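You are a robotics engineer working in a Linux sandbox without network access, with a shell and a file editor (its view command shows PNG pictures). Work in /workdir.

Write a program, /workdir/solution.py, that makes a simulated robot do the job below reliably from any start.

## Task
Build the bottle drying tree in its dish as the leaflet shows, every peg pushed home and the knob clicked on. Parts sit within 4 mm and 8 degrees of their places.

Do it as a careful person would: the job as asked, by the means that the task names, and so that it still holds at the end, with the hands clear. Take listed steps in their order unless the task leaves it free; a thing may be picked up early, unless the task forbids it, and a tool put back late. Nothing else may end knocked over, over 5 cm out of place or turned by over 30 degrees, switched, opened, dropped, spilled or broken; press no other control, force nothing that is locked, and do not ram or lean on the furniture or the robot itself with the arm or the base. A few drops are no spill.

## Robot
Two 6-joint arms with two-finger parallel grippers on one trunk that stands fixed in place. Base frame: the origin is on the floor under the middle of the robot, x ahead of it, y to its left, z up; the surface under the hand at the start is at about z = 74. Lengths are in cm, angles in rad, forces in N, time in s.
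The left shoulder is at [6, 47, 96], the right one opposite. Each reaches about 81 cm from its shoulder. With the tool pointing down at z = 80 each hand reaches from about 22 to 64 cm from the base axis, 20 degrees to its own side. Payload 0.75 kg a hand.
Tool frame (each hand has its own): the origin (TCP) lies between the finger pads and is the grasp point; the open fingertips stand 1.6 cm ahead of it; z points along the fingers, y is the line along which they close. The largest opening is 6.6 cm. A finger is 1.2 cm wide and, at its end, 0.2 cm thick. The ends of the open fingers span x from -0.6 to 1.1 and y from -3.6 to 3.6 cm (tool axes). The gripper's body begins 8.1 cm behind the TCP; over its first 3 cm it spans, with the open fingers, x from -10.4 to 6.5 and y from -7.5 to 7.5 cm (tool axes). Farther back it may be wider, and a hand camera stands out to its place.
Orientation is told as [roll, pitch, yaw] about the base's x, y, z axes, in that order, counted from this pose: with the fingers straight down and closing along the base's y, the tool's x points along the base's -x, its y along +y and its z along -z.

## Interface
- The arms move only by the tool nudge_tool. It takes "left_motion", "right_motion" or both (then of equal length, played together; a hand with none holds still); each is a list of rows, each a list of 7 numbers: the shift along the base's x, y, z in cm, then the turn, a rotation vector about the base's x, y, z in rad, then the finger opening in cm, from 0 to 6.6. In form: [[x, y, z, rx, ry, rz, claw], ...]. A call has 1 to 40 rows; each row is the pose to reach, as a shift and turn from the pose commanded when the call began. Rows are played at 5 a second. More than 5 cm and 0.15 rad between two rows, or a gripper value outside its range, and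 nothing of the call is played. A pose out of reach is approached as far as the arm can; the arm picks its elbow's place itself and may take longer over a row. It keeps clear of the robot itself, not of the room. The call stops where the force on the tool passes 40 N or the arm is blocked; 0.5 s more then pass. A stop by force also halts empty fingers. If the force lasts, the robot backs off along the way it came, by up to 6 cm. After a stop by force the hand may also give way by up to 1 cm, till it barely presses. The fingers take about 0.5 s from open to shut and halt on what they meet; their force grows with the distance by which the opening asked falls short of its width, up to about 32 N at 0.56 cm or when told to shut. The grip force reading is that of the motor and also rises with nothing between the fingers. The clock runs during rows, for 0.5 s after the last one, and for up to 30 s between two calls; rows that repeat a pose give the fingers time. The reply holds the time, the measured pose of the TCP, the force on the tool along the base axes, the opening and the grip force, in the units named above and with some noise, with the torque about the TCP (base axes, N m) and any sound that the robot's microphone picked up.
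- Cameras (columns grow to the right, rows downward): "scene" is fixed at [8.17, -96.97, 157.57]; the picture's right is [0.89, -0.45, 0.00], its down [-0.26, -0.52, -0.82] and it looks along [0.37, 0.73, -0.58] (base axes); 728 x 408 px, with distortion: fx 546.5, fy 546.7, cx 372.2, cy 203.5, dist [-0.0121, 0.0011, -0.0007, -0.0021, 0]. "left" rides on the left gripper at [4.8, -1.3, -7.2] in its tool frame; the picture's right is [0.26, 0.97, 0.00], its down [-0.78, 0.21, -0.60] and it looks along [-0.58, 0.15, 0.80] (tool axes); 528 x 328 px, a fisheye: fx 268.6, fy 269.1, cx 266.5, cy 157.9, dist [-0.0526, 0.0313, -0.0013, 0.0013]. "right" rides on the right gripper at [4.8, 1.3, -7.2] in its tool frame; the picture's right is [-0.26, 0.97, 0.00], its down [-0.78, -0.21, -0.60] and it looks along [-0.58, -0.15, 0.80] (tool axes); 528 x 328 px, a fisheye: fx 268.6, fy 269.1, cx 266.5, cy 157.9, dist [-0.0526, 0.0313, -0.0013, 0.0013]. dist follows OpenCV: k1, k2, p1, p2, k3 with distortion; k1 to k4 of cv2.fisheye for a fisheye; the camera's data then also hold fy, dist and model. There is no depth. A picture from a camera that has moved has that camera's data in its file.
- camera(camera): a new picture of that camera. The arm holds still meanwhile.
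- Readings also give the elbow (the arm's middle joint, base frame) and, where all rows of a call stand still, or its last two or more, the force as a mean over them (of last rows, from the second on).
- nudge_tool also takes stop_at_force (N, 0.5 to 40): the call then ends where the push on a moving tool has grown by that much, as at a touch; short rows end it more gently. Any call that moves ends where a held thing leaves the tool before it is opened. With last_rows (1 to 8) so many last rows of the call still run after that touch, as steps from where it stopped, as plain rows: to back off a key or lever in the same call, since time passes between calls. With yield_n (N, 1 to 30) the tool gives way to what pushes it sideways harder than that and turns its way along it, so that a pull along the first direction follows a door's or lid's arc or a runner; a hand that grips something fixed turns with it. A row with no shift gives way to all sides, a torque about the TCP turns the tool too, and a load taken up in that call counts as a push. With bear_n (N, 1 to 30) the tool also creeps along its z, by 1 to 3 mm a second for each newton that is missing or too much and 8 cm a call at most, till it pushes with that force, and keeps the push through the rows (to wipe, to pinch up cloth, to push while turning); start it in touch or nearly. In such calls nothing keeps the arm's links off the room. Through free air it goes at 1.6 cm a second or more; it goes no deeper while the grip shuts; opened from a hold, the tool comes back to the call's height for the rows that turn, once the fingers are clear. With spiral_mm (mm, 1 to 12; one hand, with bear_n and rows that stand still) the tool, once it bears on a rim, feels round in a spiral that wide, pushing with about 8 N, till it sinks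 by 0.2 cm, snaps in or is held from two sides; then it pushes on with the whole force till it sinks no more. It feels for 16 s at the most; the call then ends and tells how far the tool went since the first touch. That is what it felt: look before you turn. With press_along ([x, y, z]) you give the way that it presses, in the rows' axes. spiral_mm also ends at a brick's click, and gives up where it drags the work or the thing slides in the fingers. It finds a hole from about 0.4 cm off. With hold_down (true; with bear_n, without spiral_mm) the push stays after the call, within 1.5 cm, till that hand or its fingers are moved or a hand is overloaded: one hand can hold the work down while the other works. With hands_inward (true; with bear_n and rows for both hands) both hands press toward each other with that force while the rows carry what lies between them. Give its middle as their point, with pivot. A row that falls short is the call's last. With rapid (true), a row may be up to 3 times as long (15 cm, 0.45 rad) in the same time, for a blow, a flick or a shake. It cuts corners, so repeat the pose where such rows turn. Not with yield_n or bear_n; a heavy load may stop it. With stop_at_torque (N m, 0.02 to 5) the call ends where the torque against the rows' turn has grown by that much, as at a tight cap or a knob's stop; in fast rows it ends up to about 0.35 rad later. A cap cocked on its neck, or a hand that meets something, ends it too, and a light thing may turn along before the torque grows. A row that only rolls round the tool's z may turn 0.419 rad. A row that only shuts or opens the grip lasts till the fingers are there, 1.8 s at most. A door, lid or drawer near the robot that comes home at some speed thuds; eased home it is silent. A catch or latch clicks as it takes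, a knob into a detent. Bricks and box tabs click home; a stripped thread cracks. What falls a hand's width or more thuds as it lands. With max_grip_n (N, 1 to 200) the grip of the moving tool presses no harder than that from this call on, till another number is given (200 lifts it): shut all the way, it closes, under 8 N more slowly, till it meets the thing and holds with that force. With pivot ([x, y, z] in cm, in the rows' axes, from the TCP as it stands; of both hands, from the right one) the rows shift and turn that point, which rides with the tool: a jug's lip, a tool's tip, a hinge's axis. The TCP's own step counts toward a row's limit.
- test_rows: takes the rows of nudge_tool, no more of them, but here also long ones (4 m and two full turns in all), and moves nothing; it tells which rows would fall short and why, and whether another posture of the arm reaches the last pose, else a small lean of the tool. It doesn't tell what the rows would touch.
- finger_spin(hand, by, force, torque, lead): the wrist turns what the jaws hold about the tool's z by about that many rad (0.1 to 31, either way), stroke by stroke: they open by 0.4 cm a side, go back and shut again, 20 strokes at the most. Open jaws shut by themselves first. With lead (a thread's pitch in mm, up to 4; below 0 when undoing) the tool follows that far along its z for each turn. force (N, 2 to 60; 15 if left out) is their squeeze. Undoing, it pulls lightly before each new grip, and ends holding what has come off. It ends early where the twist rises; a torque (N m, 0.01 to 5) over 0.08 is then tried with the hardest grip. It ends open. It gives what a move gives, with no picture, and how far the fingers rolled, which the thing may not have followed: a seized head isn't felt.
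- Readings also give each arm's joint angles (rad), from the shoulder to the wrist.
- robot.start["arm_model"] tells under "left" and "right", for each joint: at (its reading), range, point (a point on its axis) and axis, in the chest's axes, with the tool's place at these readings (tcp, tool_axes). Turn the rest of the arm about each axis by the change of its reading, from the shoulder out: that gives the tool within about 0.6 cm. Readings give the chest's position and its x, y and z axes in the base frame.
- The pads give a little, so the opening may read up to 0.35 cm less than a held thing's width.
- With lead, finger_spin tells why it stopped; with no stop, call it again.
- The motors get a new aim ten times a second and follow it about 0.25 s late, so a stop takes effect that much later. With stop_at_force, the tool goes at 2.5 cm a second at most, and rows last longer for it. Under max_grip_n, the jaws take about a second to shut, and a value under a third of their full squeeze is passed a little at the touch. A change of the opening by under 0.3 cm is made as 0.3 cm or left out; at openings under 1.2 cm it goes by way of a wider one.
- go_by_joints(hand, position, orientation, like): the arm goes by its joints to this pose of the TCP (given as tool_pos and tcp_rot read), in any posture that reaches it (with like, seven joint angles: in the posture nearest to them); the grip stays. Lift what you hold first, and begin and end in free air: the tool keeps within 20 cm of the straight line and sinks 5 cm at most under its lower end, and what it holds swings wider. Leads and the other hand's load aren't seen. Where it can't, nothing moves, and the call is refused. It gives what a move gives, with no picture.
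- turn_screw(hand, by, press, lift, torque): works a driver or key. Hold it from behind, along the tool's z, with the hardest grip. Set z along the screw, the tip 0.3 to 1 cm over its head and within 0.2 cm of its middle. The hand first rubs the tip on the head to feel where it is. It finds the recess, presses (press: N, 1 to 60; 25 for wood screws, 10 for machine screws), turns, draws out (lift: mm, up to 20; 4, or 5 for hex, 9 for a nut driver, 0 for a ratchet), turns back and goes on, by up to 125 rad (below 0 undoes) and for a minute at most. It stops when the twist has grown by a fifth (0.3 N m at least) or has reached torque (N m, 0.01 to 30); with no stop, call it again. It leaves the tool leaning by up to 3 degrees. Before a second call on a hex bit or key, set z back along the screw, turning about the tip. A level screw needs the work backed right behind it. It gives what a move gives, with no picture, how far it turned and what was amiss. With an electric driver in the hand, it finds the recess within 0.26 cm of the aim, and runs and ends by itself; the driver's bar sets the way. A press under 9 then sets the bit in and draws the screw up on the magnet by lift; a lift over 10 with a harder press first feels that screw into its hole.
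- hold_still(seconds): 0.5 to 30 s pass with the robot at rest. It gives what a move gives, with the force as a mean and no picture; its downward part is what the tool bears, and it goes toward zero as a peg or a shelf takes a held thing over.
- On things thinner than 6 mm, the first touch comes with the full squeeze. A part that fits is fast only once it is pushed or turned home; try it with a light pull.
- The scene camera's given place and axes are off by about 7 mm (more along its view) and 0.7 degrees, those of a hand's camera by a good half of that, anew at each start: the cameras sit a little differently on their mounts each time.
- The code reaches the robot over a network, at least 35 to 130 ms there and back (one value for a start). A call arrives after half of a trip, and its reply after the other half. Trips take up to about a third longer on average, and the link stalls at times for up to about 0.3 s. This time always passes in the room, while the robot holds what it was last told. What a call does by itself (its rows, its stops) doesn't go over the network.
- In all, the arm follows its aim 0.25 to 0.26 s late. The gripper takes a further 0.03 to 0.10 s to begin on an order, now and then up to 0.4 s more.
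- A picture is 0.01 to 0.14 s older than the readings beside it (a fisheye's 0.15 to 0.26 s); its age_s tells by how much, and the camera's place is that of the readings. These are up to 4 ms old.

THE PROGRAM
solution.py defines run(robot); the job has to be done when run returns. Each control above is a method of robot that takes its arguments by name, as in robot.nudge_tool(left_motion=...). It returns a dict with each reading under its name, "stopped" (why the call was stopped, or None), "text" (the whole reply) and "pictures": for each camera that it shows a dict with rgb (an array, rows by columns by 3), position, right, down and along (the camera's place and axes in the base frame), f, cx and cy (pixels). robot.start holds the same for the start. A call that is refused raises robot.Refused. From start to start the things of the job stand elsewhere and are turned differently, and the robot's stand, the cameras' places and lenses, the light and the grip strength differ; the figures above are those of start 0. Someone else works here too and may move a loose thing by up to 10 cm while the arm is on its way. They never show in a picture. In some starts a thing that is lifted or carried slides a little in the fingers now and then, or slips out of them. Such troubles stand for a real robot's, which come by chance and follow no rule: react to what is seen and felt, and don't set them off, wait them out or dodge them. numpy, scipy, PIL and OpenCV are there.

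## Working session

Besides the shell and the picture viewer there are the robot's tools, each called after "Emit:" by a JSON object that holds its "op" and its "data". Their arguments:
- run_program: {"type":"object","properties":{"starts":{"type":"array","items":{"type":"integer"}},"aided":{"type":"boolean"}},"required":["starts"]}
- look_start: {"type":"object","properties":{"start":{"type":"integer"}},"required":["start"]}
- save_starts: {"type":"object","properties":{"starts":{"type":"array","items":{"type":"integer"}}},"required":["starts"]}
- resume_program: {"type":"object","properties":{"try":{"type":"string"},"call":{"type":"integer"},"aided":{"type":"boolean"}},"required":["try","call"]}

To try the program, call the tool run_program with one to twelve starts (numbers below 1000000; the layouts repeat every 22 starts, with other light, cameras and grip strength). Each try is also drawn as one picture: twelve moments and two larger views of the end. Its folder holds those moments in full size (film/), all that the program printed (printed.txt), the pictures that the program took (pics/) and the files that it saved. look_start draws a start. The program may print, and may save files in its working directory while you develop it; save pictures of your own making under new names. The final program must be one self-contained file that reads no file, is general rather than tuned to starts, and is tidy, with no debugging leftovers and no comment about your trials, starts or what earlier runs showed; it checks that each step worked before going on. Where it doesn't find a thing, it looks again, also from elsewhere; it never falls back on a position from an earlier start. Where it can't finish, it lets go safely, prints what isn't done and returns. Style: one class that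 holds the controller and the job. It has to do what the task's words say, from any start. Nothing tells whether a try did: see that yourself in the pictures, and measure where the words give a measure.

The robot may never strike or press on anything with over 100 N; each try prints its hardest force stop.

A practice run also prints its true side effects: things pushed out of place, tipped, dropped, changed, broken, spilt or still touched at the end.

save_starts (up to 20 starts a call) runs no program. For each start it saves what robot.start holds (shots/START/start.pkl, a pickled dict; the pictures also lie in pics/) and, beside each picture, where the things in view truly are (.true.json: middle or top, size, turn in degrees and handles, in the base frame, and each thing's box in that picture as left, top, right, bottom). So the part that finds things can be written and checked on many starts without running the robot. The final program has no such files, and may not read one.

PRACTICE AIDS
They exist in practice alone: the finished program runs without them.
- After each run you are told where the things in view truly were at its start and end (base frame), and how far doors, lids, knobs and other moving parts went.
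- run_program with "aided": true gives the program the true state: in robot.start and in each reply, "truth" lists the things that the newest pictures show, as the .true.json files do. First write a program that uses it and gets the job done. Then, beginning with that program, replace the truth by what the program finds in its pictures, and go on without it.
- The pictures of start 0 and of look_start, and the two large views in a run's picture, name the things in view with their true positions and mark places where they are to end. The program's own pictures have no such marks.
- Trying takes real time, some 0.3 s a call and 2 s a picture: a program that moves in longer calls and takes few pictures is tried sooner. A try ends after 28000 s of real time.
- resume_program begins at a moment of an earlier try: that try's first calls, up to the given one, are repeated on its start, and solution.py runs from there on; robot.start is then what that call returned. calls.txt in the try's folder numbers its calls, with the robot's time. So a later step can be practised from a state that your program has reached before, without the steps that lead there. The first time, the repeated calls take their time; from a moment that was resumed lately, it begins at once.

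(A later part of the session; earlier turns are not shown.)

Emit:
{"op": "run_program", "data": {"starts": [44,45,46,47,48,49,50,51,52,53,54,55]}}

```text
start 44: the program ran to its end; ended at 1256 s after 677 calls; force stops 0; side effects: none; picture: runs/044_start44/film.png
truly, at the start (base frame, cm): bottle tree dish middle [49.5, -4.2, 77.1], turned -78.0 degrees; bottle tree hub middle [56.3, 17.0, 78.5], turned 88.0 degrees; bottle peg middle [41.3, 24.0, 79.1], turned -90.0 degrees; bottle peg middle [49.8, 24.0, 79.1], turned -90.0 degrees; bottle peg middle [58.3, 23.9, 79.1], turned -90.0 degrees; bottle peg middle [41.3, 30.0, 79.1], turned -90.0 degrees; bottle tree hub middle [56.5, -22.1, 78.5], turned -90.0 degrees; bottle peg middle [49.8, 30.0, 79.1], turned -90.0 degrees; bottle peg middle [58.3, 29.9, 79.1], turned -90.0 degrees; bottle peg middle [41.0, -33.0, 79.1], turned -90.0 degrees; bottle peg middle [49.5, -33.0, 79.1], turned -90.0 degrees; bottle tree hub middle [43.6, 14.1, 78.5], turned -105.0 degrees; bottle peg middle [58.0, -33.1, 79.1], turned -90.0 degrees; bottle peg middle [40.9, -39.0, 79.1], turned -90.0 degrees; bottle peg middle [49.4, -39.0, 79.1], turned -90.0 degrees; bottle peg middle [57.9, -39.1, 79.1], turned -90.0 degrees
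truly, at the end (base frame, cm): bottle tree dish middle [46.9, -4.4, 77.1], turned -82.0 degrees; bottle tree hub middle [47.0, -4.4, 81.1], turned 9.0 degrees; bottle peg middle [43.1, -1.7, 88.0], turned -126.0 degrees; bottle peg middle [46.2, 0.2, 82.6], turned 121.0 degrees; bottle peg middle [42.4, -5.2, 93.4], turned -69.0 degrees; bottle peg middle [49.6, -0.5, 88.0], turned 109.0 degrees; bottle tree hub middle [47.0, -4.4, 91.9], turned -79.0 degrees; bottle peg middle [51.6, -3.6, 82.6], turned 97.0 degrees; bottle peg middle [46.1, 0.2, 93.4], turned -46.0 degrees; bottle peg middle [44.3, -8.2, 88.0], turned -70.0 degrees; bottle tree hub middle [47.0, -4.4, 86.5], turned 56.0 degrees; bottle peg middle [51.6, -3.5, 93.4], turned -67.0 degrees; bottle peg middle [50.8, -7.0, 88.0], turned 56.0 degrees; bottle peg middle [42.4, -5.1, 82.6], turned -81.0 degrees; bottle peg middle [47.8, -8.9, 93.4], turned 123.0 degrees; teal stopper cup middle [47.0, -4.4, 96.2], turned 56.0 degrees
Setback: the knob is not quite where it was
The drying tree is built.

start 45: the program ran to its end; ended at 1206 s after 651 calls; force stops 0; side effects: none; picture: runs/044_start45/film.png
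truly, at the start (base frame, cm): bottle tree dish middle [52.2, 9.9, 77.1], turned -91.0 degrees; bottle tree hub middle [55.6, 26.6, 78.5], turned -174.0 degrees; bottle peg middle [41.8, 38.6, 79.1], turned -91.0 degrees; bottle peg middle [50.3, 38.4, 79.1], turned -91.0 degrees; bottle peg middle [58.8, 38.2, 79.1], turned -91.0 degrees; bottle peg middle [41.9, 44.6, 79.1], turned -91.0 degrees; bottle tree hub middle [56.3, -7.7, 78.5], turned -91.0 degrees; bottle peg middle [50.4, 44.4, 79.1], turned -91.0 degrees; bottle peg middle [58.9, 44.2, 79.1], turned -91.0 degrees; bottle peg middle [40.5, -18.4, 79.1], turned -91.0 degrees; bottle peg middle [49.0, -18.6, 79.1], turned -91.0 degrees; bottle tree hub middle [36.4, 15.2, 78.5], turned -70.0 degrees; bottle peg middle [57.5, -18.8, 79.1], turned -91.0 degrees; bottle peg middle [40.4, -24.4, 79.1], turned -91.0 degrees; bottle peg middle [48.9, -24.6, 79.1], turned -91.0 degrees; bottle peg middle [57.4, -24.8, 79.1], turned -91.0 degrees
truly, at the end (base frame, cm): bottle tree dish middle [49.3, 7.9, 77.1], turned -86.0 degrees; bottle tree hub middle [49.3, 8.0, 81.1], turned -177.0 degrees; bottle peg middle [45.9, 11.2, 88.0], turned -135.0 degrees; bottle peg middle [49.1, 12.6, 82.6], turned 113.0 degrees; bottle peg middle [53.9, 8.0, 93.4], turned 124.0 degrees; bottle peg middle [52.5, 11.3, 88.0], turned 99.0 degrees; bottle tree hub middle [49.3, 8.0, 86.5], turned -134.0 degrees; bottle peg middle [53.9, 8.2, 82.6], turned 92.0 degrees; bottle peg middle [49.3, 12.6, 93.4], turned 37.0 degrees; bottle peg middle [49.6, 3.3, 82.6], turned 24.0 degrees; bottle peg middle [44.6, 7.7, 82.6], turned -154.0 degrees; bottle tree hub middle [49.3, 8.0, 91.9], turned 90.0 degrees; bottle peg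 middle [44.7, 8.0, 93.4], turned -68.0 degrees; bottle peg middle [52.6, 4.7, 88.0], turned 35.0 degrees; bottle peg middle [46.1, 4.6, 88.0], turned -45.0 degrees; bottle peg middle [49.3, 3.3, 93.4], turned -36.0 degrees
The drying tree is built.

start 46: the program ran to its end; ended at 1247 s after 684 calls; force stops 0; side effects: none; picture: runs/044_start46/film.png
truly, at the start (base frame, cm): bottle tree dish middle [57.1, 4.7, 77.1], turned -91.0 degrees; bottle tree hub middle [59.9, 24.5, 78.5], turned 95.0 degrees; bottle peg middle [46.4, 33.3, 79.1], turned -91.0 degrees; bottle peg middle [54.9, 33.2, 79.1], turned -91.0 degrees; bottle peg middle [63.4, 33.2, 79.1], turned -91.0 degrees; bottle peg middle [46.5, 39.3, 79.1], turned -91.0 degrees; bottle tree hub middle [40.1, -14.1, 78.5], turned -17.0 degrees; bottle peg middle [55.0, 39.2, 79.1], turned -91.0 degrees; bottle peg middle [63.5, 39.2, 79.1], turned -91.0 degrees; bottle peg middle [45.8, -23.7, 79.1], turned -91.0 degrees; bottle peg middle [54.3, -23.8, 79.1], turned -91.0 degrees; bottle tree hub middle [41.4, 22.5, 78.5], turned 115.0 degrees; bottle peg middle [62.8, -23.8, 79.1], turned -91.0 degrees; bottle peg middle [45.8, -29.7, 79.1], turned -91.0 degrees; bottle peg middle [54.3, -29.8, 79.1], turned -91.0 degrees; bottle peg middle [62.8, -29.8, 79.1], turned -91.0 degrees
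truly, at the end (base frame, cm): bottle tree dish middle [53.3, 5.5, 77.1], turned -89.0 degrees; bottle tree hub middle [53.3, 5.5, 86.5], turned 45.0 degrees; bottle peg middle [56.6, 8.8, 88.0], turned 135.0 degrees; bottle peg middle [50.1, 8.8, 88.0], turned 29.0 degrees; bottle peg middle [58.0, 5.4, 93.4], turned 103.0 degrees; bottle peg middle [58.0, 5.5, 82.6], turned -73.0 degrees; bottle tree hub middle [53.3, 5.5, 81.1], turned 0.0 degrees; bottle peg middle [53.3, 10.1, 82.6], turned 144.0 degrees; bottle peg middle [53.4, 10.1, 93.4], turned -150.0 degrees; bottle peg middle [48.7, 5.5, 82.6], turned -127.0 degrees; bottle peg middle [50.0, 2.2, 88.0], turned 168.0 degrees; bottle tree hub middle [53.3, 5.5, 91.9], turned -91.0 degrees; bottle peg middle [48.7, 5.6, 93.4], turned -103.0 degrees; bottle peg middle [56.6, 2.2, 88.0], turned -101.0 degrees; bottle peg middle [53.4, 0.8, 82.6], turned -144.0 degrees; bottle peg middle [53.2, 0.8, 93.4], turned -15.0 degrees
Setback: the hub is not where it was
The drying tree is built.

start 47: the program ran to its end; ended at 1157 s after 638 calls; force stops 0; side effects: none; picture: runs/044_start47/film.png
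truly, at the start (base frame, cm): bottle tree dish middle [51.2, 2.3, 77.1], turned -90.0 degrees; bottle tree hub middle [53.6, 18.1, 78.5], turned 163.0 degrees; bottle peg middle [40.1, 30.8, 79.1], turned -90.0 degrees; bottle peg middle [48.6, 30.8, 79.1], turned -90.0 degrees; bottle peg middle [57.1, 30.9, 79.1], turned -90.0 degrees; bottle peg middle [40.0, 36.8, 79.1], turned -90.0 degrees; bottle tree hub middle [55.8, -15.1, 78.5], turned -90.0 degrees; bottle peg middle [48.5, 36.8, 79.1], turned -90.0 degrees; bottle peg middle [57.0, 36.9, 79.1], turned -90.0 degrees; bottle peg middle [40.4, -26.2, 79.1], turned -90.0 degrees; bottle peg middle [48.9, -26.2, 79.1], turned -90.0 degrees; bottle tree hub middle [34.2, 6.4, 78.5], turned 126.0 degrees; bottle peg middle [57.4, -26.1, 79.1], turned -90.0 degrees; bottle peg middle [40.4, -32.2, 79.1], turned -90.0 degrees; bottle peg middle [48.9, -32.2, 79.1], turned -90.0 degrees; bottle peg middle [57.4, -32.1, 79.1], turned -90.0 degrees
truly, at the end (base frame, cm): bottle tree dish middle [48.7, 4.9, 77.1], turned -92.0 degrees; bottle tree hub middle [48.7, 4.9, 86.5], turned 136.0 degrees; bottle peg middle [53.3, 4.8, 82.6], turned 24.0 degrees; bottle peg middle [48.7, 9.5, 82.6], turned 114.0 degrees; bottle peg middle [44.0, 4.8, 93.4], turned 77.0 degrees; bottle peg middle [45.3, 8.1, 88.0], turned -134.0 degrees; bottle tree hub middle [48.7, 4.9, 81.1], turned -91.0 degrees; bottle peg middle [51.9, 8.3, 88.0], turned 136.0 degrees; bottle peg middle [48.5, 9.6, 93.4], turned 38.0 degrees; bottle peg middle [48.6, 0.2, 82.6], turned -37.0 degrees; bottle tree hub middle [48.7, 4.9, 91.9], turned 92.0 degrees; bottle peg middle [53.3, 5.0, 93.4], turned 79.0 degrees; bottle peg middle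 [48.8, 0.3, 93.4], turned 2.0 degrees; bottle peg middle [44.0, 4.9, 82.6], turned -89.0 degrees; bottle peg middle [45.5, 1.6, 88.0], turned -163.0 degrees; teal stopper cup middle [48.7, 4.9, 96.2], turned 47.0 degrees
The drying tree is built.

start 48: the program ran to its end; ended at 1095 s after 586 calls; force stops 0; side effects: none; picture: runs/044_start48/film.png
truly, at the start (base frame, cm): bottle tree dish middle [37.0, 9.0, 77.1], turned -90.0 degrees; bottle tree hub middle [41.5, 26.5, 78.5], turned -90.0 degrees; bottle peg middle [26.0, 37.5, 79.1], turned -90.0 degrees; bottle peg middle [34.5, 37.5, 79.1], turned -90.0 degrees; bottle peg middle [43.0, 37.5, 79.1], turned -90.0 degrees; bottle peg middle [26.0, 43.5, 79.1], turned -90.0 degrees; bottle tree hub middle [41.5, -8.5, 78.5], turned -90.0 degrees; bottle peg middle [34.5, 43.5, 79.1], turned -90.0 degrees; bottle peg middle [43.0, 43.5, 79.1], turned -90.0 degrees; bottle peg middle [26.0, -19.5, 79.1], turned -90.0 degrees; bottle peg middle [34.5, -19.5, 79.1], turned -90.0 degrees; bottle tree hub middle [23.3, 24.7, 78.5], turned 3.0 degrees; bottle peg middle [43.0, -19.5, 79.1], turned -90.0 degrees; bottle peg middle [26.0, -25.5, 79.1], turned -90.0 degrees; bottle peg middle [34.5, -25.5, 79.1], turned -90.0 degrees; bottle peg middle [43.0, -25.5, 79.1], turned -90.0 degrees
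truly, at the end (base frame, cm): bottle tree dish middle [37.1, 9.5, 77.1], turned -89.0 degrees; bottle tree hub middle [37.1, 9.5, 86.5], turned -137.0 degrees; bottle peg middle [37.2, 14.1, 93.4], turned -145.0 degrees; bottle peg middle [40.5, 12.7, 88.0], turned 133.0 degrees; bottle peg middle [37.1, 14.2, 82.6], turned 113.0 degrees; bottle peg middle [41.7, 9.5, 93.4], turned 108.0 degrees; bottle tree hub middle [37.1, 9.5, 81.1], turned -180.0 degrees; bottle peg middle [32.5, 9.5, 82.6], turned -128.0 degrees; bottle peg middle [33.9, 12.9, 88.0], turned -136.0 degrees; bottle peg middle [37.0, 4.9, 93.4], turned -39.0 degrees; bottle peg middle [41.8, 9.6, 82.6], turned 54.0 degrees; bottle tree hub middle [37.1, 9.5, 91.9], turned -1.0 degrees; bottle peg middle [37.2, 4.9, 82.6], turned -36.0 degrees; bottle peg middle [32.4, 9.6, 93.4], turned -89.0 degrees; bottle peg middle [33.7, 6.3, 88.0], turned -46.0 degrees; teal stopper cup middle [37.1, 9.5, 96.2], turned 44.0 degrees
The drying tree is built.

start 49: the program ran to its end; ended at 1129 s after 603 calls; force stops 0; side effects: none; picture: runs/044_start49/film.png
truly, at the start (base frame, cm): bottle tree dish middle [47.3, 0.3, 77.1], turned -90.0 degrees; bottle tree hub middle [51.2, 22.3, 78.5], turned -1.0 degrees; bottle peg middle [36.2, 28.8, 79.1], turned -90.0 degrees; bottle peg middle [44.7, 28.8, 79.1], turned -90.0 degrees; bottle peg middle [53.2, 28.8, 79.1], turned -90.0 degrees; bottle peg middle [36.2, 34.8, 79.1], turned -90.0 degrees; bottle tree hub middle [51.8, -17.2, 78.5], turned -90.0 degrees; bottle peg middle [44.7, 34.8, 79.1], turned -90.0 degrees; bottle peg middle [53.2, 34.8, 79.1], turned -90.0 degrees; bottle peg middle [36.3, -28.2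, 79.1], turned -90.0 degrees; bottle peg middle [44.8, -28.2, 79.1], turned -90.0 degrees; bottle tree hub middle [31.5, 17.1, 78.5], turned -41.0 degrees; bottle peg middle [53.3, -28.2, 79.1], turned -90.0 degrees; bottle peg middle [36.3, -34.2, 79.1], turned -90.0 degrees; bottle peg middle [44.8, -34.2, 79.1], turned -90.0 degrees; bottle peg middle [53.3, -34.2, 79.1], turned -90.0 degrees
truly, at the end (base frame, cm): bottle tree dish middle [46.3, 3.6, 77.1], turned -88.0 degrees; bottle tree hub middle [46.3, 3.7, 86.5], turned -134.0 degrees; bottle peg middle [43.0, 6.9, 88.0], turned 160.0 degrees; bottle peg middle [46.1, 8.3, 82.6], turned 115.0 degrees; bottle peg middle [46.2, 8.3, 93.4], turned 67.0 degrees; bottle peg middle [50.9, 3.9, 93.4], turned 90.0 degrees; bottle tree hub middle [46.3, 3.7, 81.1], turned -88.0 degrees; bottle peg middle [51.0, 3.8, 82.6], turned 93.0 degrees; bottle peg middle [49.5, 7.0, 88.0], turned 100.0 degrees; bottle peg middle [49.6, 0.5, 88.0], turned 63.0 degrees; bottle peg middle [46.5, -1.0, 82.6], turned -34.0 degrees; bottle tree hub middle [46.3, 3.7, 91.9], turned -89.0 degrees; bottle peg middle [41.7, 3.5, 82.6], turned -50.0 degrees; bottle peg middle [41.6, 3.6, 93.4], turned -87.0 degrees; bottle peg middle [46.4, -1.0, 93.4], turned 3.0 degrees; bottle peg middle [43.1, 0.3, 88.0], turned -60.0 degrees
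The drying tree is built.

start 50: the program ran to its end; ended at 1211 s after 636 calls; force stops 0; side effects: none; picture: runs/044_start50/film.png
truly, at the start (base frame, cm): bottle tree dish middle [42.7, -12.4, 77.1], turned -90.0 degrees; bottle tree hub middle [42.2, 8.7, 78.5], turned -17.0 degrees; bottle peg middle [31.7, 16.1, 79.1], turned -90.0 degrees; bottle peg middle [40.2, 16.1, 79.1], turned -90.0 degrees; bottle peg middle [48.7, 16.1, 79.1], turned -90.0 degrees; bottle peg middle [31.7, 22.1, 79.1], turned -90.0 degrees; bottle tree hub middle [38.6, -32.7, 78.5], turned -82.0 degrees; bottle peg middle [40.2, 22.1, 79.1], turned -90.0 degrees; bottle peg middle [48.7, 22.1, 79.1], turned -90.0 degrees; bottle peg middle [31.6, -40.9, 79.1], turned -90.0 degrees; bottle peg middle [40.1, -40.9, 79.1], turned -90.0 degrees; bottle tree hub middle [26.1, -3.9, 78.5], turned 36.0 degrees; bottle peg middle [48.6, -40.9, 79.1], turned -90.0 degrees; bottle peg middle [31.6, -46.9, 79.1], turned -90.0 degrees; bottle peg middle [40.1, -46.9, 79.1], turned -90.0 degrees; bottle peg middle [48.6, -46.9, 79.1], turned -90.0 degrees
truly, at the end (base frame, cm): bottle tree dish middle [41.5, -10.2, 77.1], turned -89.0 degrees; bottle tree hub middle [41.5, -10.2, 81.1], turned -91.0 degrees; bottle peg middle [44.9, -7.1, 88.0], turned 66.0 degrees; bottle peg middle [41.6, -5.5, 82.6], turned 110.0 degrees; bottle peg middle [46.1, -10.5, 93.4], turned 122.0 degrees; bottle peg middle [41.8, -5.6, 93.4], turned 176.0 degrees; bottle tree hub middle [41.5, -10.2, 86.5], turned -138.0 degrees; bottle peg middle [36.9, -10.1, 82.6], turned -94.0 degrees; bottle peg middle [38.4, -6.8, 88.0], turned -175.0 degrees; bottle peg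 middle [36.9, -9.9, 93.4], turned -107.0 degrees; bottle peg middle [38.1, -13.3, 88.0], turned -47.0 degrees; bottle tree hub middle [41.5, -10.2, 91.9], turned 176.0 degrees; bottle peg middle [41.2, -14.8, 93.4], turned -145.0 degrees; bottle peg middle [44.6, -13.6, 88.0], turned -26.0 degrees; bottle peg middle [46.2, -10.2, 82.6], turned 89.0 degrees; teal stopper cup middle [41.5, -10.2, 96.2], turned 131.0 degrees
The drying tree is built.

start 51: the program ran to its end; ended at 1212 s after 648 calls; force stops 0; side effects: none; picture: runs/044_start51/film.png
truly, at the start (base frame, cm): bottle tree dish middle [54.2, 5.4, 77.1], turned 9.0 degrees; bottle tree hub middle [54.5, 25.1, 78.5], turned -171.0 degrees; bottle peg middle [40.2, 31.9, 79.1], turned -90.0 degrees; bottle peg middle [48.7, 32.0, 79.1], turned -90.0 degrees; bottle peg middle [57.2, 32.0, 79.1], turned -90.0 degrees; bottle peg middle [40.2, 37.9, 79.1], turned -90.0 degrees; bottle tree hub middle [46.7, -14.5, 78.5], turned -42.0 degrees; bottle peg middle [48.7, 38.0, 79.1], turned -90.0 degrees; bottle peg middle [57.2, 38.0, 79.1], turned -90.0 degrees; bottle peg middle [40.6, -25.1, 79.1], turned -90.0 degrees; bottle peg middle [49.1, -25.0, 79.1], turned -90.0 degrees; bottle tree hub middle [34.9, 21.2, 78.5], turned -28.0 degrees; bottle peg middle [57.6, -25.0, 79.1], turned -90.0 degrees; bottle peg middle [40.7, -31.1, 79.1], turned -90.0 degrees; bottle peg middle [49.2, -31.0, 79.1], turned -90.0 degrees; bottle peg middle [57.7, -31.0, 79.1], turned -90.0 degrees
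truly, at the end (base frame, cm): bottle tree dish middle [50.6, 6.4, 77.1], turned 16.0 degrees; bottle tree hub middle [50.6, 6.5, 86.5], turned 58.0 degrees; bottle peg middle [46.7, 8.9, 88.0], turned -124.0 degrees; bottle peg middle [49.4, 10.9, 82.6], turned 126.0 degrees; bottle peg middle [55.1, 7.5, 93.4], turned 144.0 degrees; bottle peg middle [53.0, 10.4, 88.0], turned 112.0 degrees; bottle tree hub middle [50.6, 6.4, 81.1], turned 15.0 degrees; bottle peg middle [55.1, 7.7, 82.6], turned 123.0 degrees; bottle peg middle [49.6, 11.0, 93.4], turned 79.0 degrees; bottle peg middle [46.1, 5.2, 82.6], turned -111.0 degrees; bottle tree hub middle [50.6, 6.5, 91.9], turned 12.0 degrees; bottle peg middle [46.0, 5.5, 93.4], turned 33.0 degrees; bottle peg middle [54.6, 4.0, 88.0], turned 58.0 degrees; bottle peg middle [48.2, 2.5, 88.0], turned 165.0 degrees; bottle peg middle [51.6, 1.9, 93.4], turned -25.0 degrees; teal stopper cup middle [50.5, 6.4, 96.2], turned 57.0 degrees
The drying tree is built.

start 52: the program ran to its end; ended at 1140 s after 632 calls; force stops 0; side effects: none; picture: runs/044_start52/film.png
truly, at the start (base frame, cm): bottle tree dish middle [47.3, -8.7, 77.1], turned -89.0 degrees; bottle tree hub middle [51.4, 8.9, 78.5], turned -89.0 degrees; bottle peg middle [35.7, 19.6, 79.1], turned -89.0 degrees; bottle peg middle [44.2, 19.8, 79.1], turned -89.0 degrees; bottle peg middle [52.7, 19.9, 79.1], turned -89.0 degrees; bottle peg middle [35.6, 25.6, 79.1], turned -89.0 degrees; bottle tree hub middle [30.8, -24.4, 78.5], turned -102.0 degrees; bottle peg middle [44.1, 25.8, 79.1], turned -89.0 degrees; bottle peg middle [52.6, 25.9, 79.1], turned -89.0 degrees; bottle peg middle [36.9, -37.4, 79.1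], turned -89.0 degrees; bottle peg middle [45.4, -37.2, 79.1], turned -89.0 degrees; bottle tree hub middle [31.1, 10.1, 78.5], turned 48.0 degrees; bottle peg middle [53.9, -37.0, 79.1], turned -89.0 degrees; bottle peg middle [37.0, -43.4, 79.1], turned -89.0 degrees; bottle peg middle [45.5, -43.2, 79.1], turned -89.0 degrees; bottle peg middle [54.0, -43.0, 79.1], turned -89.0 degrees
truly, at the end (base frame, cm): bottle tree dish middle [45.7, -6.7, 77.1], turned -85.0 degrees; bottle tree hub middle [45.7, -6.7, 81.1], turned -86.0 degrees; bottle peg middle [42.3, -3.5, 88.0], turned 163.0 degrees; bottle peg middle [45.3, -2.0, 82.6], turned 119.0 degrees; bottle peg middle [50.3, -6.5, 93.4], turned 108.0 degrees; bottle peg middle [48.8, -3.2, 88.0], turned 139.0 degrees; bottle tree hub middle [45.7, -6.6, 91.9], turned 92.0 degrees; bottle peg middle [41.0, -7.0, 82.6], turned -85.0 degrees; bottle peg middle [45.5, -2.0, 93.4], turned 75.0 degrees; bottle peg middle [42.5, -10.1, 88.0], turned -41.0 degrees; bottle tree hub middle [45.7, -6.7, 86.5], turned 137.0 degrees; bottle peg middle [41.0, -6.8, 93.4], turned -87.0 degrees; bottle peg middle [50.3, -6.3, 82.6], turned 95.0 degrees; bottle peg middle [49.1, -9.8, 88.0], turned -14.0 degrees; bottle peg middle [45.8, -11.3, 93.4], turned -146.0 degrees; teal stopper cup middle [45.7, -6.6, 96.2], turned -43.0 degrees
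The drying tree is built.

start 53: the program ran to its end; ended at 1275 s after 673 calls; force stops 0; side effects: none; picture: runs/044_start53/film.png
truly, at the start (base frame, cm): bottle tree dish middle [54.6, -10.1, 77.1], turned 180.0 degrees; bottle tree hub middle [56.1, 8.0, 78.5], turned -90.0 degrees; bottle peg middle [40.7, 19.1, 79.1], turned -90.0 degrees; bottle peg middle [49.2, 19.1, 79.1], turned -90.0 degrees; bottle peg middle [57.7, 19.0, 79.1], turned -90.0 degrees; bottle peg middle [40.7, 25.1, 79.1], turned -90.0 degrees; bottle tree hub middle [51.5, -28.6, 78.5], turned 30.0 degrees; bottle peg middle [49.2, 25.1, 79.1], turned -90.0 degrees; bottle peg middle [57.7, 25.0, 79.1], turned -90.0 degrees; bottle peg middle [40.3, -37.9, 79.1], turned -90.0 degrees; bottle peg middle [48.8, -37.9, 79.1], turned -90.0 degrees; bottle tree hub middle [39.1, 11.1, 78.5], turned 64.0 degrees; bottle peg middle [57.3, -38.0, 79.1], turned -90.0 degrees; bottle peg middle [40.2, -43.9, 79.1], turned -90.0 degrees; bottle peg middle [48.7, -43.9, 79.1], turned -90.0 degrees; bottle peg middle [57.2, -44.0, 79.1], turned -90.0 degrees
truly, at the end (base frame, cm): bottle tree dish middle [51.1, -9.0, 77.1], turned 173.0 degrees; bottle tree hub middle [51.0, -9.1, 91.9], turned -2.0 degrees; bottle peg middle [54.5, -6.0, 88.0], turned 131.0 degrees; bottle peg middle [46.4, -8.6, 82.6], turned -133.0 degrees; bottle peg middle [46.4, -8.9, 93.4], turned -137.0 degrees; bottle peg middle [48.0, -5.6, 88.0], turned 157.0 degrees; bottle tree hub middle [51.0, -9.1, 86.5], turned 41.0 degrees; bottle peg middle [51.5, -4.4, 82.6], turned -66.0 degrees; bottle peg middle [51.2, -4.4, 93.4], turned -146.0 degrees; bottle peg middle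 [47.5, -12.1, 88.0], turned -49.0 degrees; bottle peg middle [55.7, -9.5, 82.6], turned 85.0 degrees; bottle tree hub middle [51.0, -9.1, 81.1], turned 84.0 degrees; bottle peg middle [55.6, -9.3, 93.4], turned -32.0 degrees; bottle peg middle [50.6, -13.7, 82.6], turned -68.0 degrees; bottle peg middle [50.8, -13.7, 93.4], turned 140.0 degrees; teal stopper cup middle [51.0, -9.1, 96.2], turned 133.0 degrees
The drying tree is built.

start 54: the program ran to its end; ended at 1148 s after 631 calls; force stops 0; side effects: none; picture: runs/044_start54/film.png
truly, at the start (base frame, cm): bottle tree dish middle [47.9, -3.5, 77.1], turned -89.0 degrees; bottle tree hub middle [51.6, 17.2, 78.5], turned -84.0 degrees; bottle peg middle [36.6, 24.9, 79.1], turned -89.0 degrees; bottle peg middle [45.1, 25.0, 79.1], turned -89.0 degrees; bottle peg middle [53.6, 25.1, 79.1], turned -89.0 degrees; bottle peg middle [36.6, 30.9, 79.1], turned -89.0 degrees; bottle tree hub middle [31.2, -5.1, 78.5], turned -65.0 degrees; bottle peg middle [45.1, 31.0, 79.1], turned -89.0 degrees; bottle peg middle [53.6, 31.1, 79.1], turned -89.0 degrees; bottle peg middle [37.2, -32.1, 79.1], turned -89.0 degrees; bottle peg middle [45.7, -32.0, 79.1], turned -89.0 degrees; bottle tree hub middle [31.0, 8.0, 78.5], turned 169.0 degrees; bottle peg middle [54.2, -31.9, 79.1], turned -89.0 degrees; bottle peg middle [37.2, -38.1, 79.1], turned -89.0 degrees; bottle peg middle [45.7, -38.0, 79.1], turned -89.0 degrees; teal stopper cup middle [46.4, -21.4, 77.4], turned -170.0 degrees
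truly, at the end (base frame, cm): bottle tree dish middle [47.6, -3.5, 77.1], turned -41.0 degrees; bottle tree hub middle [47.6, -3.5, 81.1], turned -132.0 degrees; bottle peg middle [44.5, -7.0, 82.6], turned -103.0 degrees; bottle peg middle [44.1, -0.4, 82.6], turned 163.0 degrees; bottle peg middle [42.9, -3.7, 88.0], turned 7.0 degrees; bottle peg middle [44.2, -0.3, 93.4], turned -130.0 degrees; bottle tree hub middle [47.6, -3.5, 91.9], turned 47.0 degrees; bottle peg middle [50.7, -0.1, 93.4], turned 138.0 degrees; bottle peg middle [47.4, 1.2, 88.0], turned -177.0 degrees; bottle peg middle [50.9, -6.6, 93.4], turned 50.0 degrees; bottle peg middle [52.2, -3.3, 88.0], turned 56.0 degrees; bottle tree hub middle [47.6, -3.5, 86.5], turned -87.0 degrees; bottle peg middle [44.4, -6.8, 93.4], turned -41.0 degrees; bottle peg middle [47.8, -8.1, 88.0], turned 4.0 degrees; bottle peg middle [50.7, 0.0, 82.6], turned -24.0 degrees; teal stopper cup middle [47.6, -3.5, 96.2], turned -178.0 degrees
Setback: a part slipped out of the fingers
Setback: a part slipped out of the fingers
The drying tree is built.

start 55: the program ran to its end; ended at 1288 s after 703 calls; force stops 0; side effects: none; picture: runs/044_start55/film.png
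truly, at the start (base frame, cm): bottle tree dish middle [57.0, -1.0, 77.1], turned -90.0 degrees; bottle tree hub middle [61.3, 17.8, 78.5], turned 47.0 degrees; bottle peg middle [46.0, 27.5, 79.1], turned -90.0 degrees; bottle peg middle [54.5, 27.5, 79.1], turned -90.0 degrees; bottle peg middle [63.0, 27.5, 79.1], turned -90.0 degrees; bottle peg middle [46.0, 33.5, 79.1], turned -90.0 degrees; bottle tree hub middle [61.5, -18.5, 78.5], turned -90.0 degrees; bottle peg middle [54.5, 33.5, 79.1], turned -90.0 degrees; bottle peg middle [63.0, 33.5, 79.1], turned -90.0 degrees; bottle peg middle [46.0, -29.5, 79.1], turned -90.0 degrees; bottle peg middle [54.5, -29.5, 79.1], turned -90.0 degrees; bottle tree hub middle [49.9, 19.7, 78.5], turned 79.0 degrees; bottle peg middle [63.0, -29.5, 79.1], turned -90.0 degrees; bottle peg middle [46.0, -35.5, 79.1], turned -90.0 degrees; bottle peg middle [54.5, -35.5, 79.1], turned -90.0 degrees; bottle peg middle [63.0, -35.5, 79.1], turned -90.0 degrees
truly, at the end (base frame, cm): bottle tree dish middle [53.2, -2.2, 77.1], turned -90.0 degrees; bottle tree hub middle [53.2, -2.2, 81.1], turned 1.0 degrees; bottle peg middle [48.5, -2.3, 82.6], turned -156.0 degrees; bottle peg middle [56.3, 1.2, 88.0], turned 153.0 degrees; bottle peg middle [48.5, -2.5, 93.4], turned -75.0 degrees; bottle peg middle [49.7, 0.9, 88.0], turned -116.0 degrees; bottle tree hub middle [53.2, -2.2, 86.5], turned -42.0 degrees; bottle peg middle [53.1, 2.4, 82.6], turned -91.0 degrees; bottle peg middle [52.9, 2.4, 93.4], turned -165.0 degrees; bottle peg middle [53.3, -6.9, 82.6], turned -36.0 degrees; bottle peg middle [50.0, -5.6, 88.0], turned 149.0 degrees; bottle tree hub middle [53.1, -2.2, 91.9], turned -87.0 degrees; bottle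 peg middle [57.8, -2.1, 93.4], turned 36.0 degrees; bottle peg middle [56.6, -5.3, 88.0], turned 161.0 degrees; bottle peg middle [57.8, -2.1, 82.6], turned 21.0 degrees; bottle peg middle [53.4, -6.9, 93.4], turned -10.0 degrees
Setback: the hub is not where it was
The drying tree is built.
```

```bash
cd /workdir; cmp solution.py old/solution_044.py && echo same; ls runs/044_start54 runs/044_start54/film | head -40; cat runs/044_start54/printed.txt; grep -ciE "snap|click" runs/044_start*/calls.txt; tail -5 runs/044_start54/calls.txt | cut -c1-200
```

```text
same
runs/044_start54:
calls.txt
film
film.png
pics
printed.txt
solution.py

runs/044_start54/film:
00_0s.png
01_40s.png
02_88s.png
03_126s.png
04_178s.png
05_254s.png
06_397s.png
07_548s.png
08_679s.png
09_794s.png
10_983s.png
11_1148s.png
Setback: a part slipped out of the fingers
Setback: a part slipped out of the fingers
The drying tree is built.
runs/044_start44/calls.txt:0
runs/044_start45/calls.txt:0
runs/044_start46/calls.txt:0
runs/044_start47/calls.txt:0
runs/044_start48/calls.txt:0
runs/044_start49/calls.txt:0
runs/044_start50/calls.txt:0
runs/044_start51/calls.txt:0
runs/044_start52/calls.txt:0
runs/044_start53/calls.txt:0
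runs/044_start54/calls.txt:0
runs/044_start55/calls.txt:0
627 1141.1 s nudge_tool
628 1141.2 s camera
629 1141.4 s camera
630 1144.7 s nudge_tool
631 1147.8 s nudge_tool
```

View /workdir/runs/044_start54/film.png

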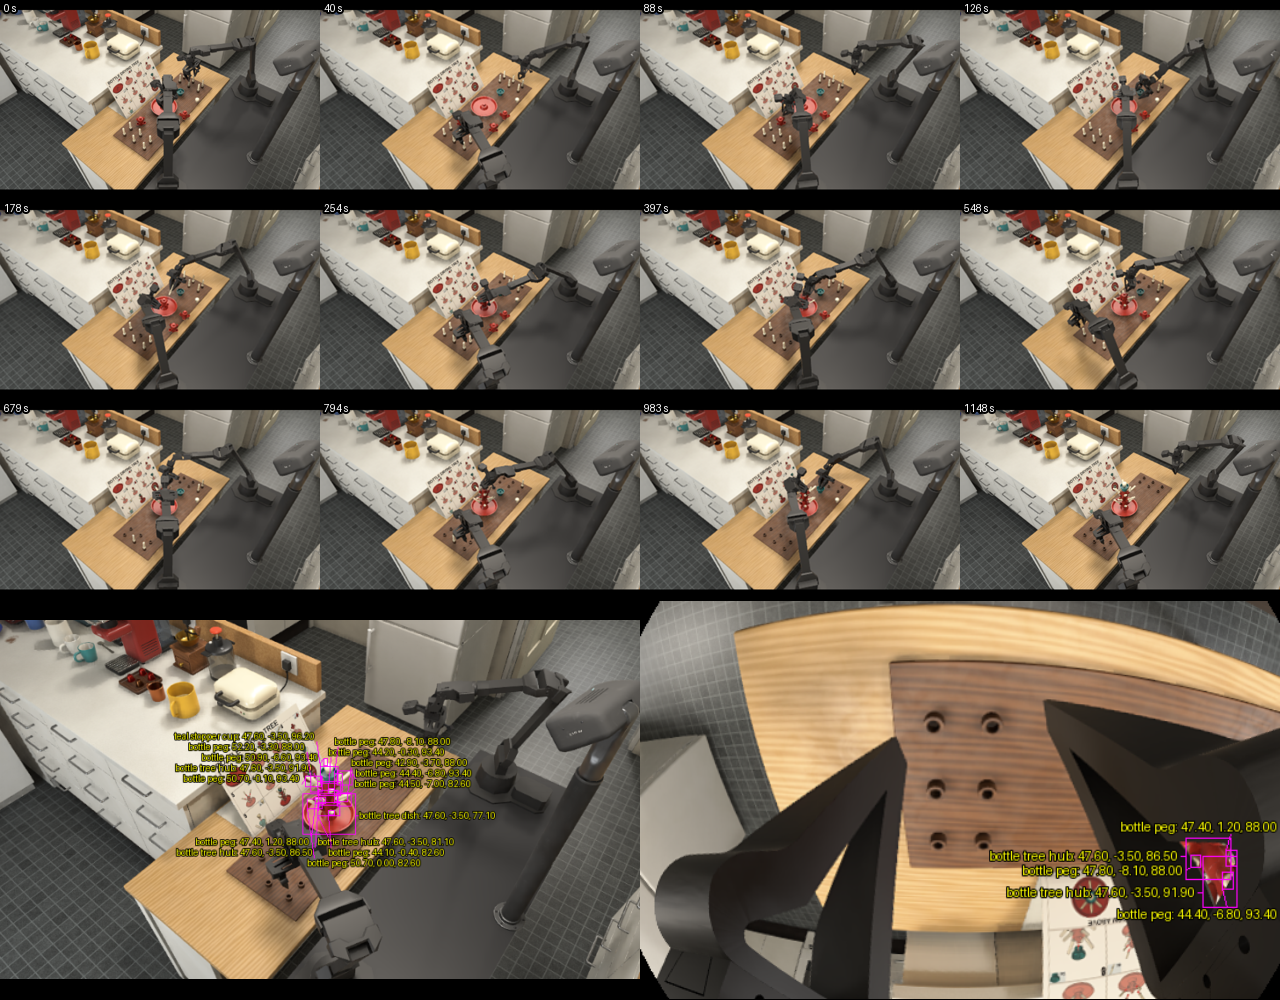

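```bash
cd /workdir && cat mp.py; ls runs/044_start54/pics | grep png | tr '\n' ' ' | cut -c1-4000; echo; awk '{printf "%s:%s:%s ", $1,$2,substr($4,1,1)}' runs/044_start54/calls.txt | tail -c 3200
```

```text
import sys,cv2,numpy as np,glob
r=sys.argv[1]; ims=[]
for n in sys.argv[2:]:
    f=glob.glob(f'/workdir/runs/{r}/pics/{int(n):03d}_*.png')[0]; im=cv2.imread(f)[::-1,::-1].copy(); cv2.putText(im,f.split('/')[-1],(5,20),0,.6,(0,255,255),2); ims.append(im)
while len(ims)%3: ims.append(ims[0]*0)
cv2.imwrite('/workdir/v/a.png',np.vstack([np.hstack(ims[i:i+3]) for i in range(0,len(ims),3)]))
000_left.png 000_right.png 000_scene.png 006_left.png 008_left.png 011_left.png 013_left.png 017_right.png 020_right.png 022_right.png 025_right.png 027_right.png 029_right.png 032_right.png 034_right.png 037_right.png 039_right.png 041_right.png 044_right.png 046_right.png 048_right.png 051_right.png 054_left.png 056_left.png 058_left.png 061_left.png 063_left.png 066_left.png 068_right.png 071_right.png 075_left.png 078_left.png 088_left.png 091_right.png 092_left.png 093_right.png 098_left.png 099_right.png 111_left.png 112_right.png 116_left.png 117_right.png 120_left.png 122_right.png 127_left.png 128_right.png 136_left.png 139_right.png 143_left.png 144_right.png 165_left.png 166_right.png 169_left.png 170_right.png 174_right.png 177_right.png 188_right.png 192_left.png 194_right.png 197_left.png 198_right.png 206_left.png 208_right.png 213_left.png 214_right.png 232_left.png 233_right.png 236_left.png 237_right.png 240_right.png 244_right.png 251_right.png 254_left.png 255_right.png 256_left.png 260_right.png 261_left.png 273_right.png 274_left.png 277_right.png 278_left.png 280_left.png 282_right.png 286_left.png 287_right.png 294_left.png 296_right.png 301_left.png 302_right.png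 317_left.png 318_right.png 321_left.png 322_right.png 325_right.png 329_right.png 340_right.png 343_right.png 346_right.png 357_right.png 360_left.png 362_right.png 365_left.png 366_right.png 373_left.png 375_right.png 380_left.png 381_right.png 399_left.png 400_right.png 403_left.png 404_right.png 406_right.png 409_right.png 418_right.png 420_left.png 421_right.png 422_left.png 426_right.png 427_left.png 438_right.png 439_left.png 442_right.png 443_left.png 445_left.png 447_right.png 450_left.png 451_right.png 459_left.png 461_right.png 465_left.png 466_right.png 484_left.png 485_right.png 488_left.png 489_right.png 492_right.png 495_right.png 508_right.png 510_left.png 512_right.png 515_left.png 516_right.png 524_left.png 526_right.png 530_left.png 531_right.png 549_left.png 550_right.png 553_left.png 554_right.png 557_right.png 560_right.png 572_right.png 575_right.png 578_right.png 588_right.png 591_right.png 598_left.png 602_left.png 613_right.png 615_left.png 617_right.png 619_left.png 623_right.png 626_left.png 627_right.png 628_left.png 632_right.png 633_left.png 644_right.png 645_left.png 648_right.png 649_left.png 651_right.png 654_right.png 663_right.png 665_left.png 666_right.png 667_left.png 671_right.png 672_left.png 683_right.png 684_left.png 687_right.png 688_left.png 

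 372:659.8:c 373:659.9:c 374:661.6:n 375:664.0:n 376:666.3:n 377:666.4:c 378:666.5:c 379:669.5:n 380:671.8:n 381:674.2:n 382:676.5:n 383:678.9:n 384:681.3:n 385:683.6:n 386:686.0:n 387:687.8:n 388:687.8:c 389:688.0:c 390:689.7:n 391:691.5:n 392:691.5:c 393:691.8:c 394:695.9:n 395:695.9:c 396:702.2:n 397:702.3:c 398:703.9:n 399:706.3:n 400:706.4:c 401:706.5:c 402:709.0:n 403:711.3:n 404:713.7:n 405:714.9:n 406:716.4:n 407:719.6:n 408:719.7:c 409:727.4:n 410:727.4:c 411:728.8:n 412:731.3:n 413:733.6:n 414:733.7:c 415:734.2:c 416:736.9:n 417:739.3:n 418:741.6:n 419:744.0:n 420:746.3:n 421:748.8:n 422:751.1:n 423:753.5:n 424:755.9:n 425:758.2:n 426:760.6:n 427:762.9:n 428:765.3:n 429:767.7:n 430:770.0:n 431:771.8:n 432:771.9:c 433:772.5:c 434:774.1:n 435:776.3:n 436:776.3:c 437:776.9:c 438:781.0:n 439:784.8:n 440:784.9:c 441:786.2:n 442:788.6:n 443:788.6:c 444:791.2:n 445:793.7:n 446:796.1:n 447:797.2:n 448:802.4:n 449:804.4:n 450:805.9:n 451:807.1:n 452:809.4:n 453:810.6:n 454:812.3:n 455:812.4:c 456:815.5:n 457:815.6:c 458:819.0:n 459:819.1:c 460:820.7:n 461:823.1:n 462:823.1:c 463:823.2:c 464:825.6:n 465:828.0:n 466:830.6:n 467:831.7:n 468:833.3:n 469:837.3:n 470:837.4:c 471:842.1:n 472:842.2:c 473:843.9:n 474:846.2:n 475:848.6:n 476:848.6:c 477:849.2:c 478:852.1:n 479:854.5:n 480:856.9:n 481:859.2:n 482:861.6:n 483:864.0:n 484:866.3:n 485:868.7:n 486:871.0:n 487:873.4:n 488:875.8:n 489:878.1:n 490:880.5:n 491:882.8:n 492:885.2:n 493:887.0:n 494:887.0:c 495:887.7:c 496:889.4:n 497:891.8:n 498:891.9:c 499:892.6:c 500:896.8:n 501:899.8:n 502:899.8:c 503:901.3:n 504:903.6:n 505:903.7:c 506:906.4:n 507:908.7:n 508:911.1:n 509:912.6:n 510:917.8:n 511:919.8:n 512:921.3:n 513:922.5:n 514:924.8:n 515:926.0:n 516:927.8:n 517:927.8:c 518:932.8:n 519:933.0:c 520:934.4:n 521:936.8:n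 522:936.9:c 523:939.5:n 524:941.9:n 525:944.3:n 526:945.4:n 527:950.1:n 528:950.9:g 529:952.1:n 530:957.4:n 531:960.8:n 532:960.8:c 533:962.8:n 534:965.1:n 535:965.2:c 536:968.2:n 537:970.5:n 538:972.9:n 539:974.1:n 540:975.6:n 541:979.5:n 542:979.6:c 543:981.0:n 544:983.5:n 545:983.5:c 546:986.3:n 547:988.6:n 548:991.0:n 549:992.1:n 550:997.1:n 551:997.8:g 552:999.0:n 553:1004.5:n 554:1008.2:n 555:1013.2:n 556:1013.2:c 557:1018.3:n 558:1018.4:c 559:1021.6:n 560:1021.6:c 561:1024.9:n 562:1024.9:c 563:1030.2:n 564:1031.1:n 565:1035.1:n 566:1035.2:c 567:1038.2:n 568:1038.2:c 569:1038.8:c 570:1038.9:c 571:1043.2:n 572:1045.6:n 573:1048.0:n 574:1048.0:c 575:1048.2:c 576:1050.9:n 577:1053.3:n 578:1055.8:n 579:1058.2:n 580:1060.5:n 581:1062.9:n 582:1065.2:n 583:1067.6:n 584:1069.9:n 585:1071.7:n 586:1071.7:c 587:1072.2:c 588:1073.7:n 589:1075.5:n 590:1075.5:c 591:1075.9:c 592:1083.5:n 593:1083.6:c 594:1084.8:n 595:1087.2:n 596:1087.2:c 597:1089.8:n 598:1092.1:n 599:1094.5:n 600:1095.7:n 601:1097.2:n 602:1100.0:n 603:1103.6:n 604:1103.7:c 605:1106.8:n 606:1106.8:c 607:1107.2:c 608:1107.4:c 609:1108.8:n 610:1111.2:n 611:1113.5:n 612:1113.6:c 613:1114.0:c 614:1116.6:n 615:1119.0:n 616:1121.3:n 617:1123.8:n 618:1126.2:n 619:1128.5:n 620:1130.9:n 621:1133.2:n 622:1135.8:n 623:1137.5:n 624:1137.6:c 625:1137.9:c 626:1139.4:n 627:1141.1:n 628:1141.2:c 629:1141.4:c 630:1144.7:n 631:1147.8:n 
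```

```bash
cd /workdir && python3 - <<'E'
import cv2,glob,numpy as np,json
tiles=[]
for s in range(44,56):
    d=f'runs/044_start{s}'
    P=sorted(glob.glob(d+'/pics/*_left.png')+glob.glob(d+'/pics/*_right.png'),key=lambda p:int(p.split('/')[-1].split('_')[0]))
    for p in P[-2:]:
        im=cv2.imread(p)[::-1,::-1].copy(); cv2.putText(im,f"{s} {p.split('/')[-1]}",(5,20),0,.6,(0,255,255),2); tiles.append(cv2.resize(im,(480,298)))
for k in range(2):
    T=tiles[12*k:12*k+12]
    cv2.imwrite(f'v/end{k}.png',np.vstack([np.hstack(T[i:i+4]) for i in range(0,12,4)]))
E
```

```text
(no output)
```

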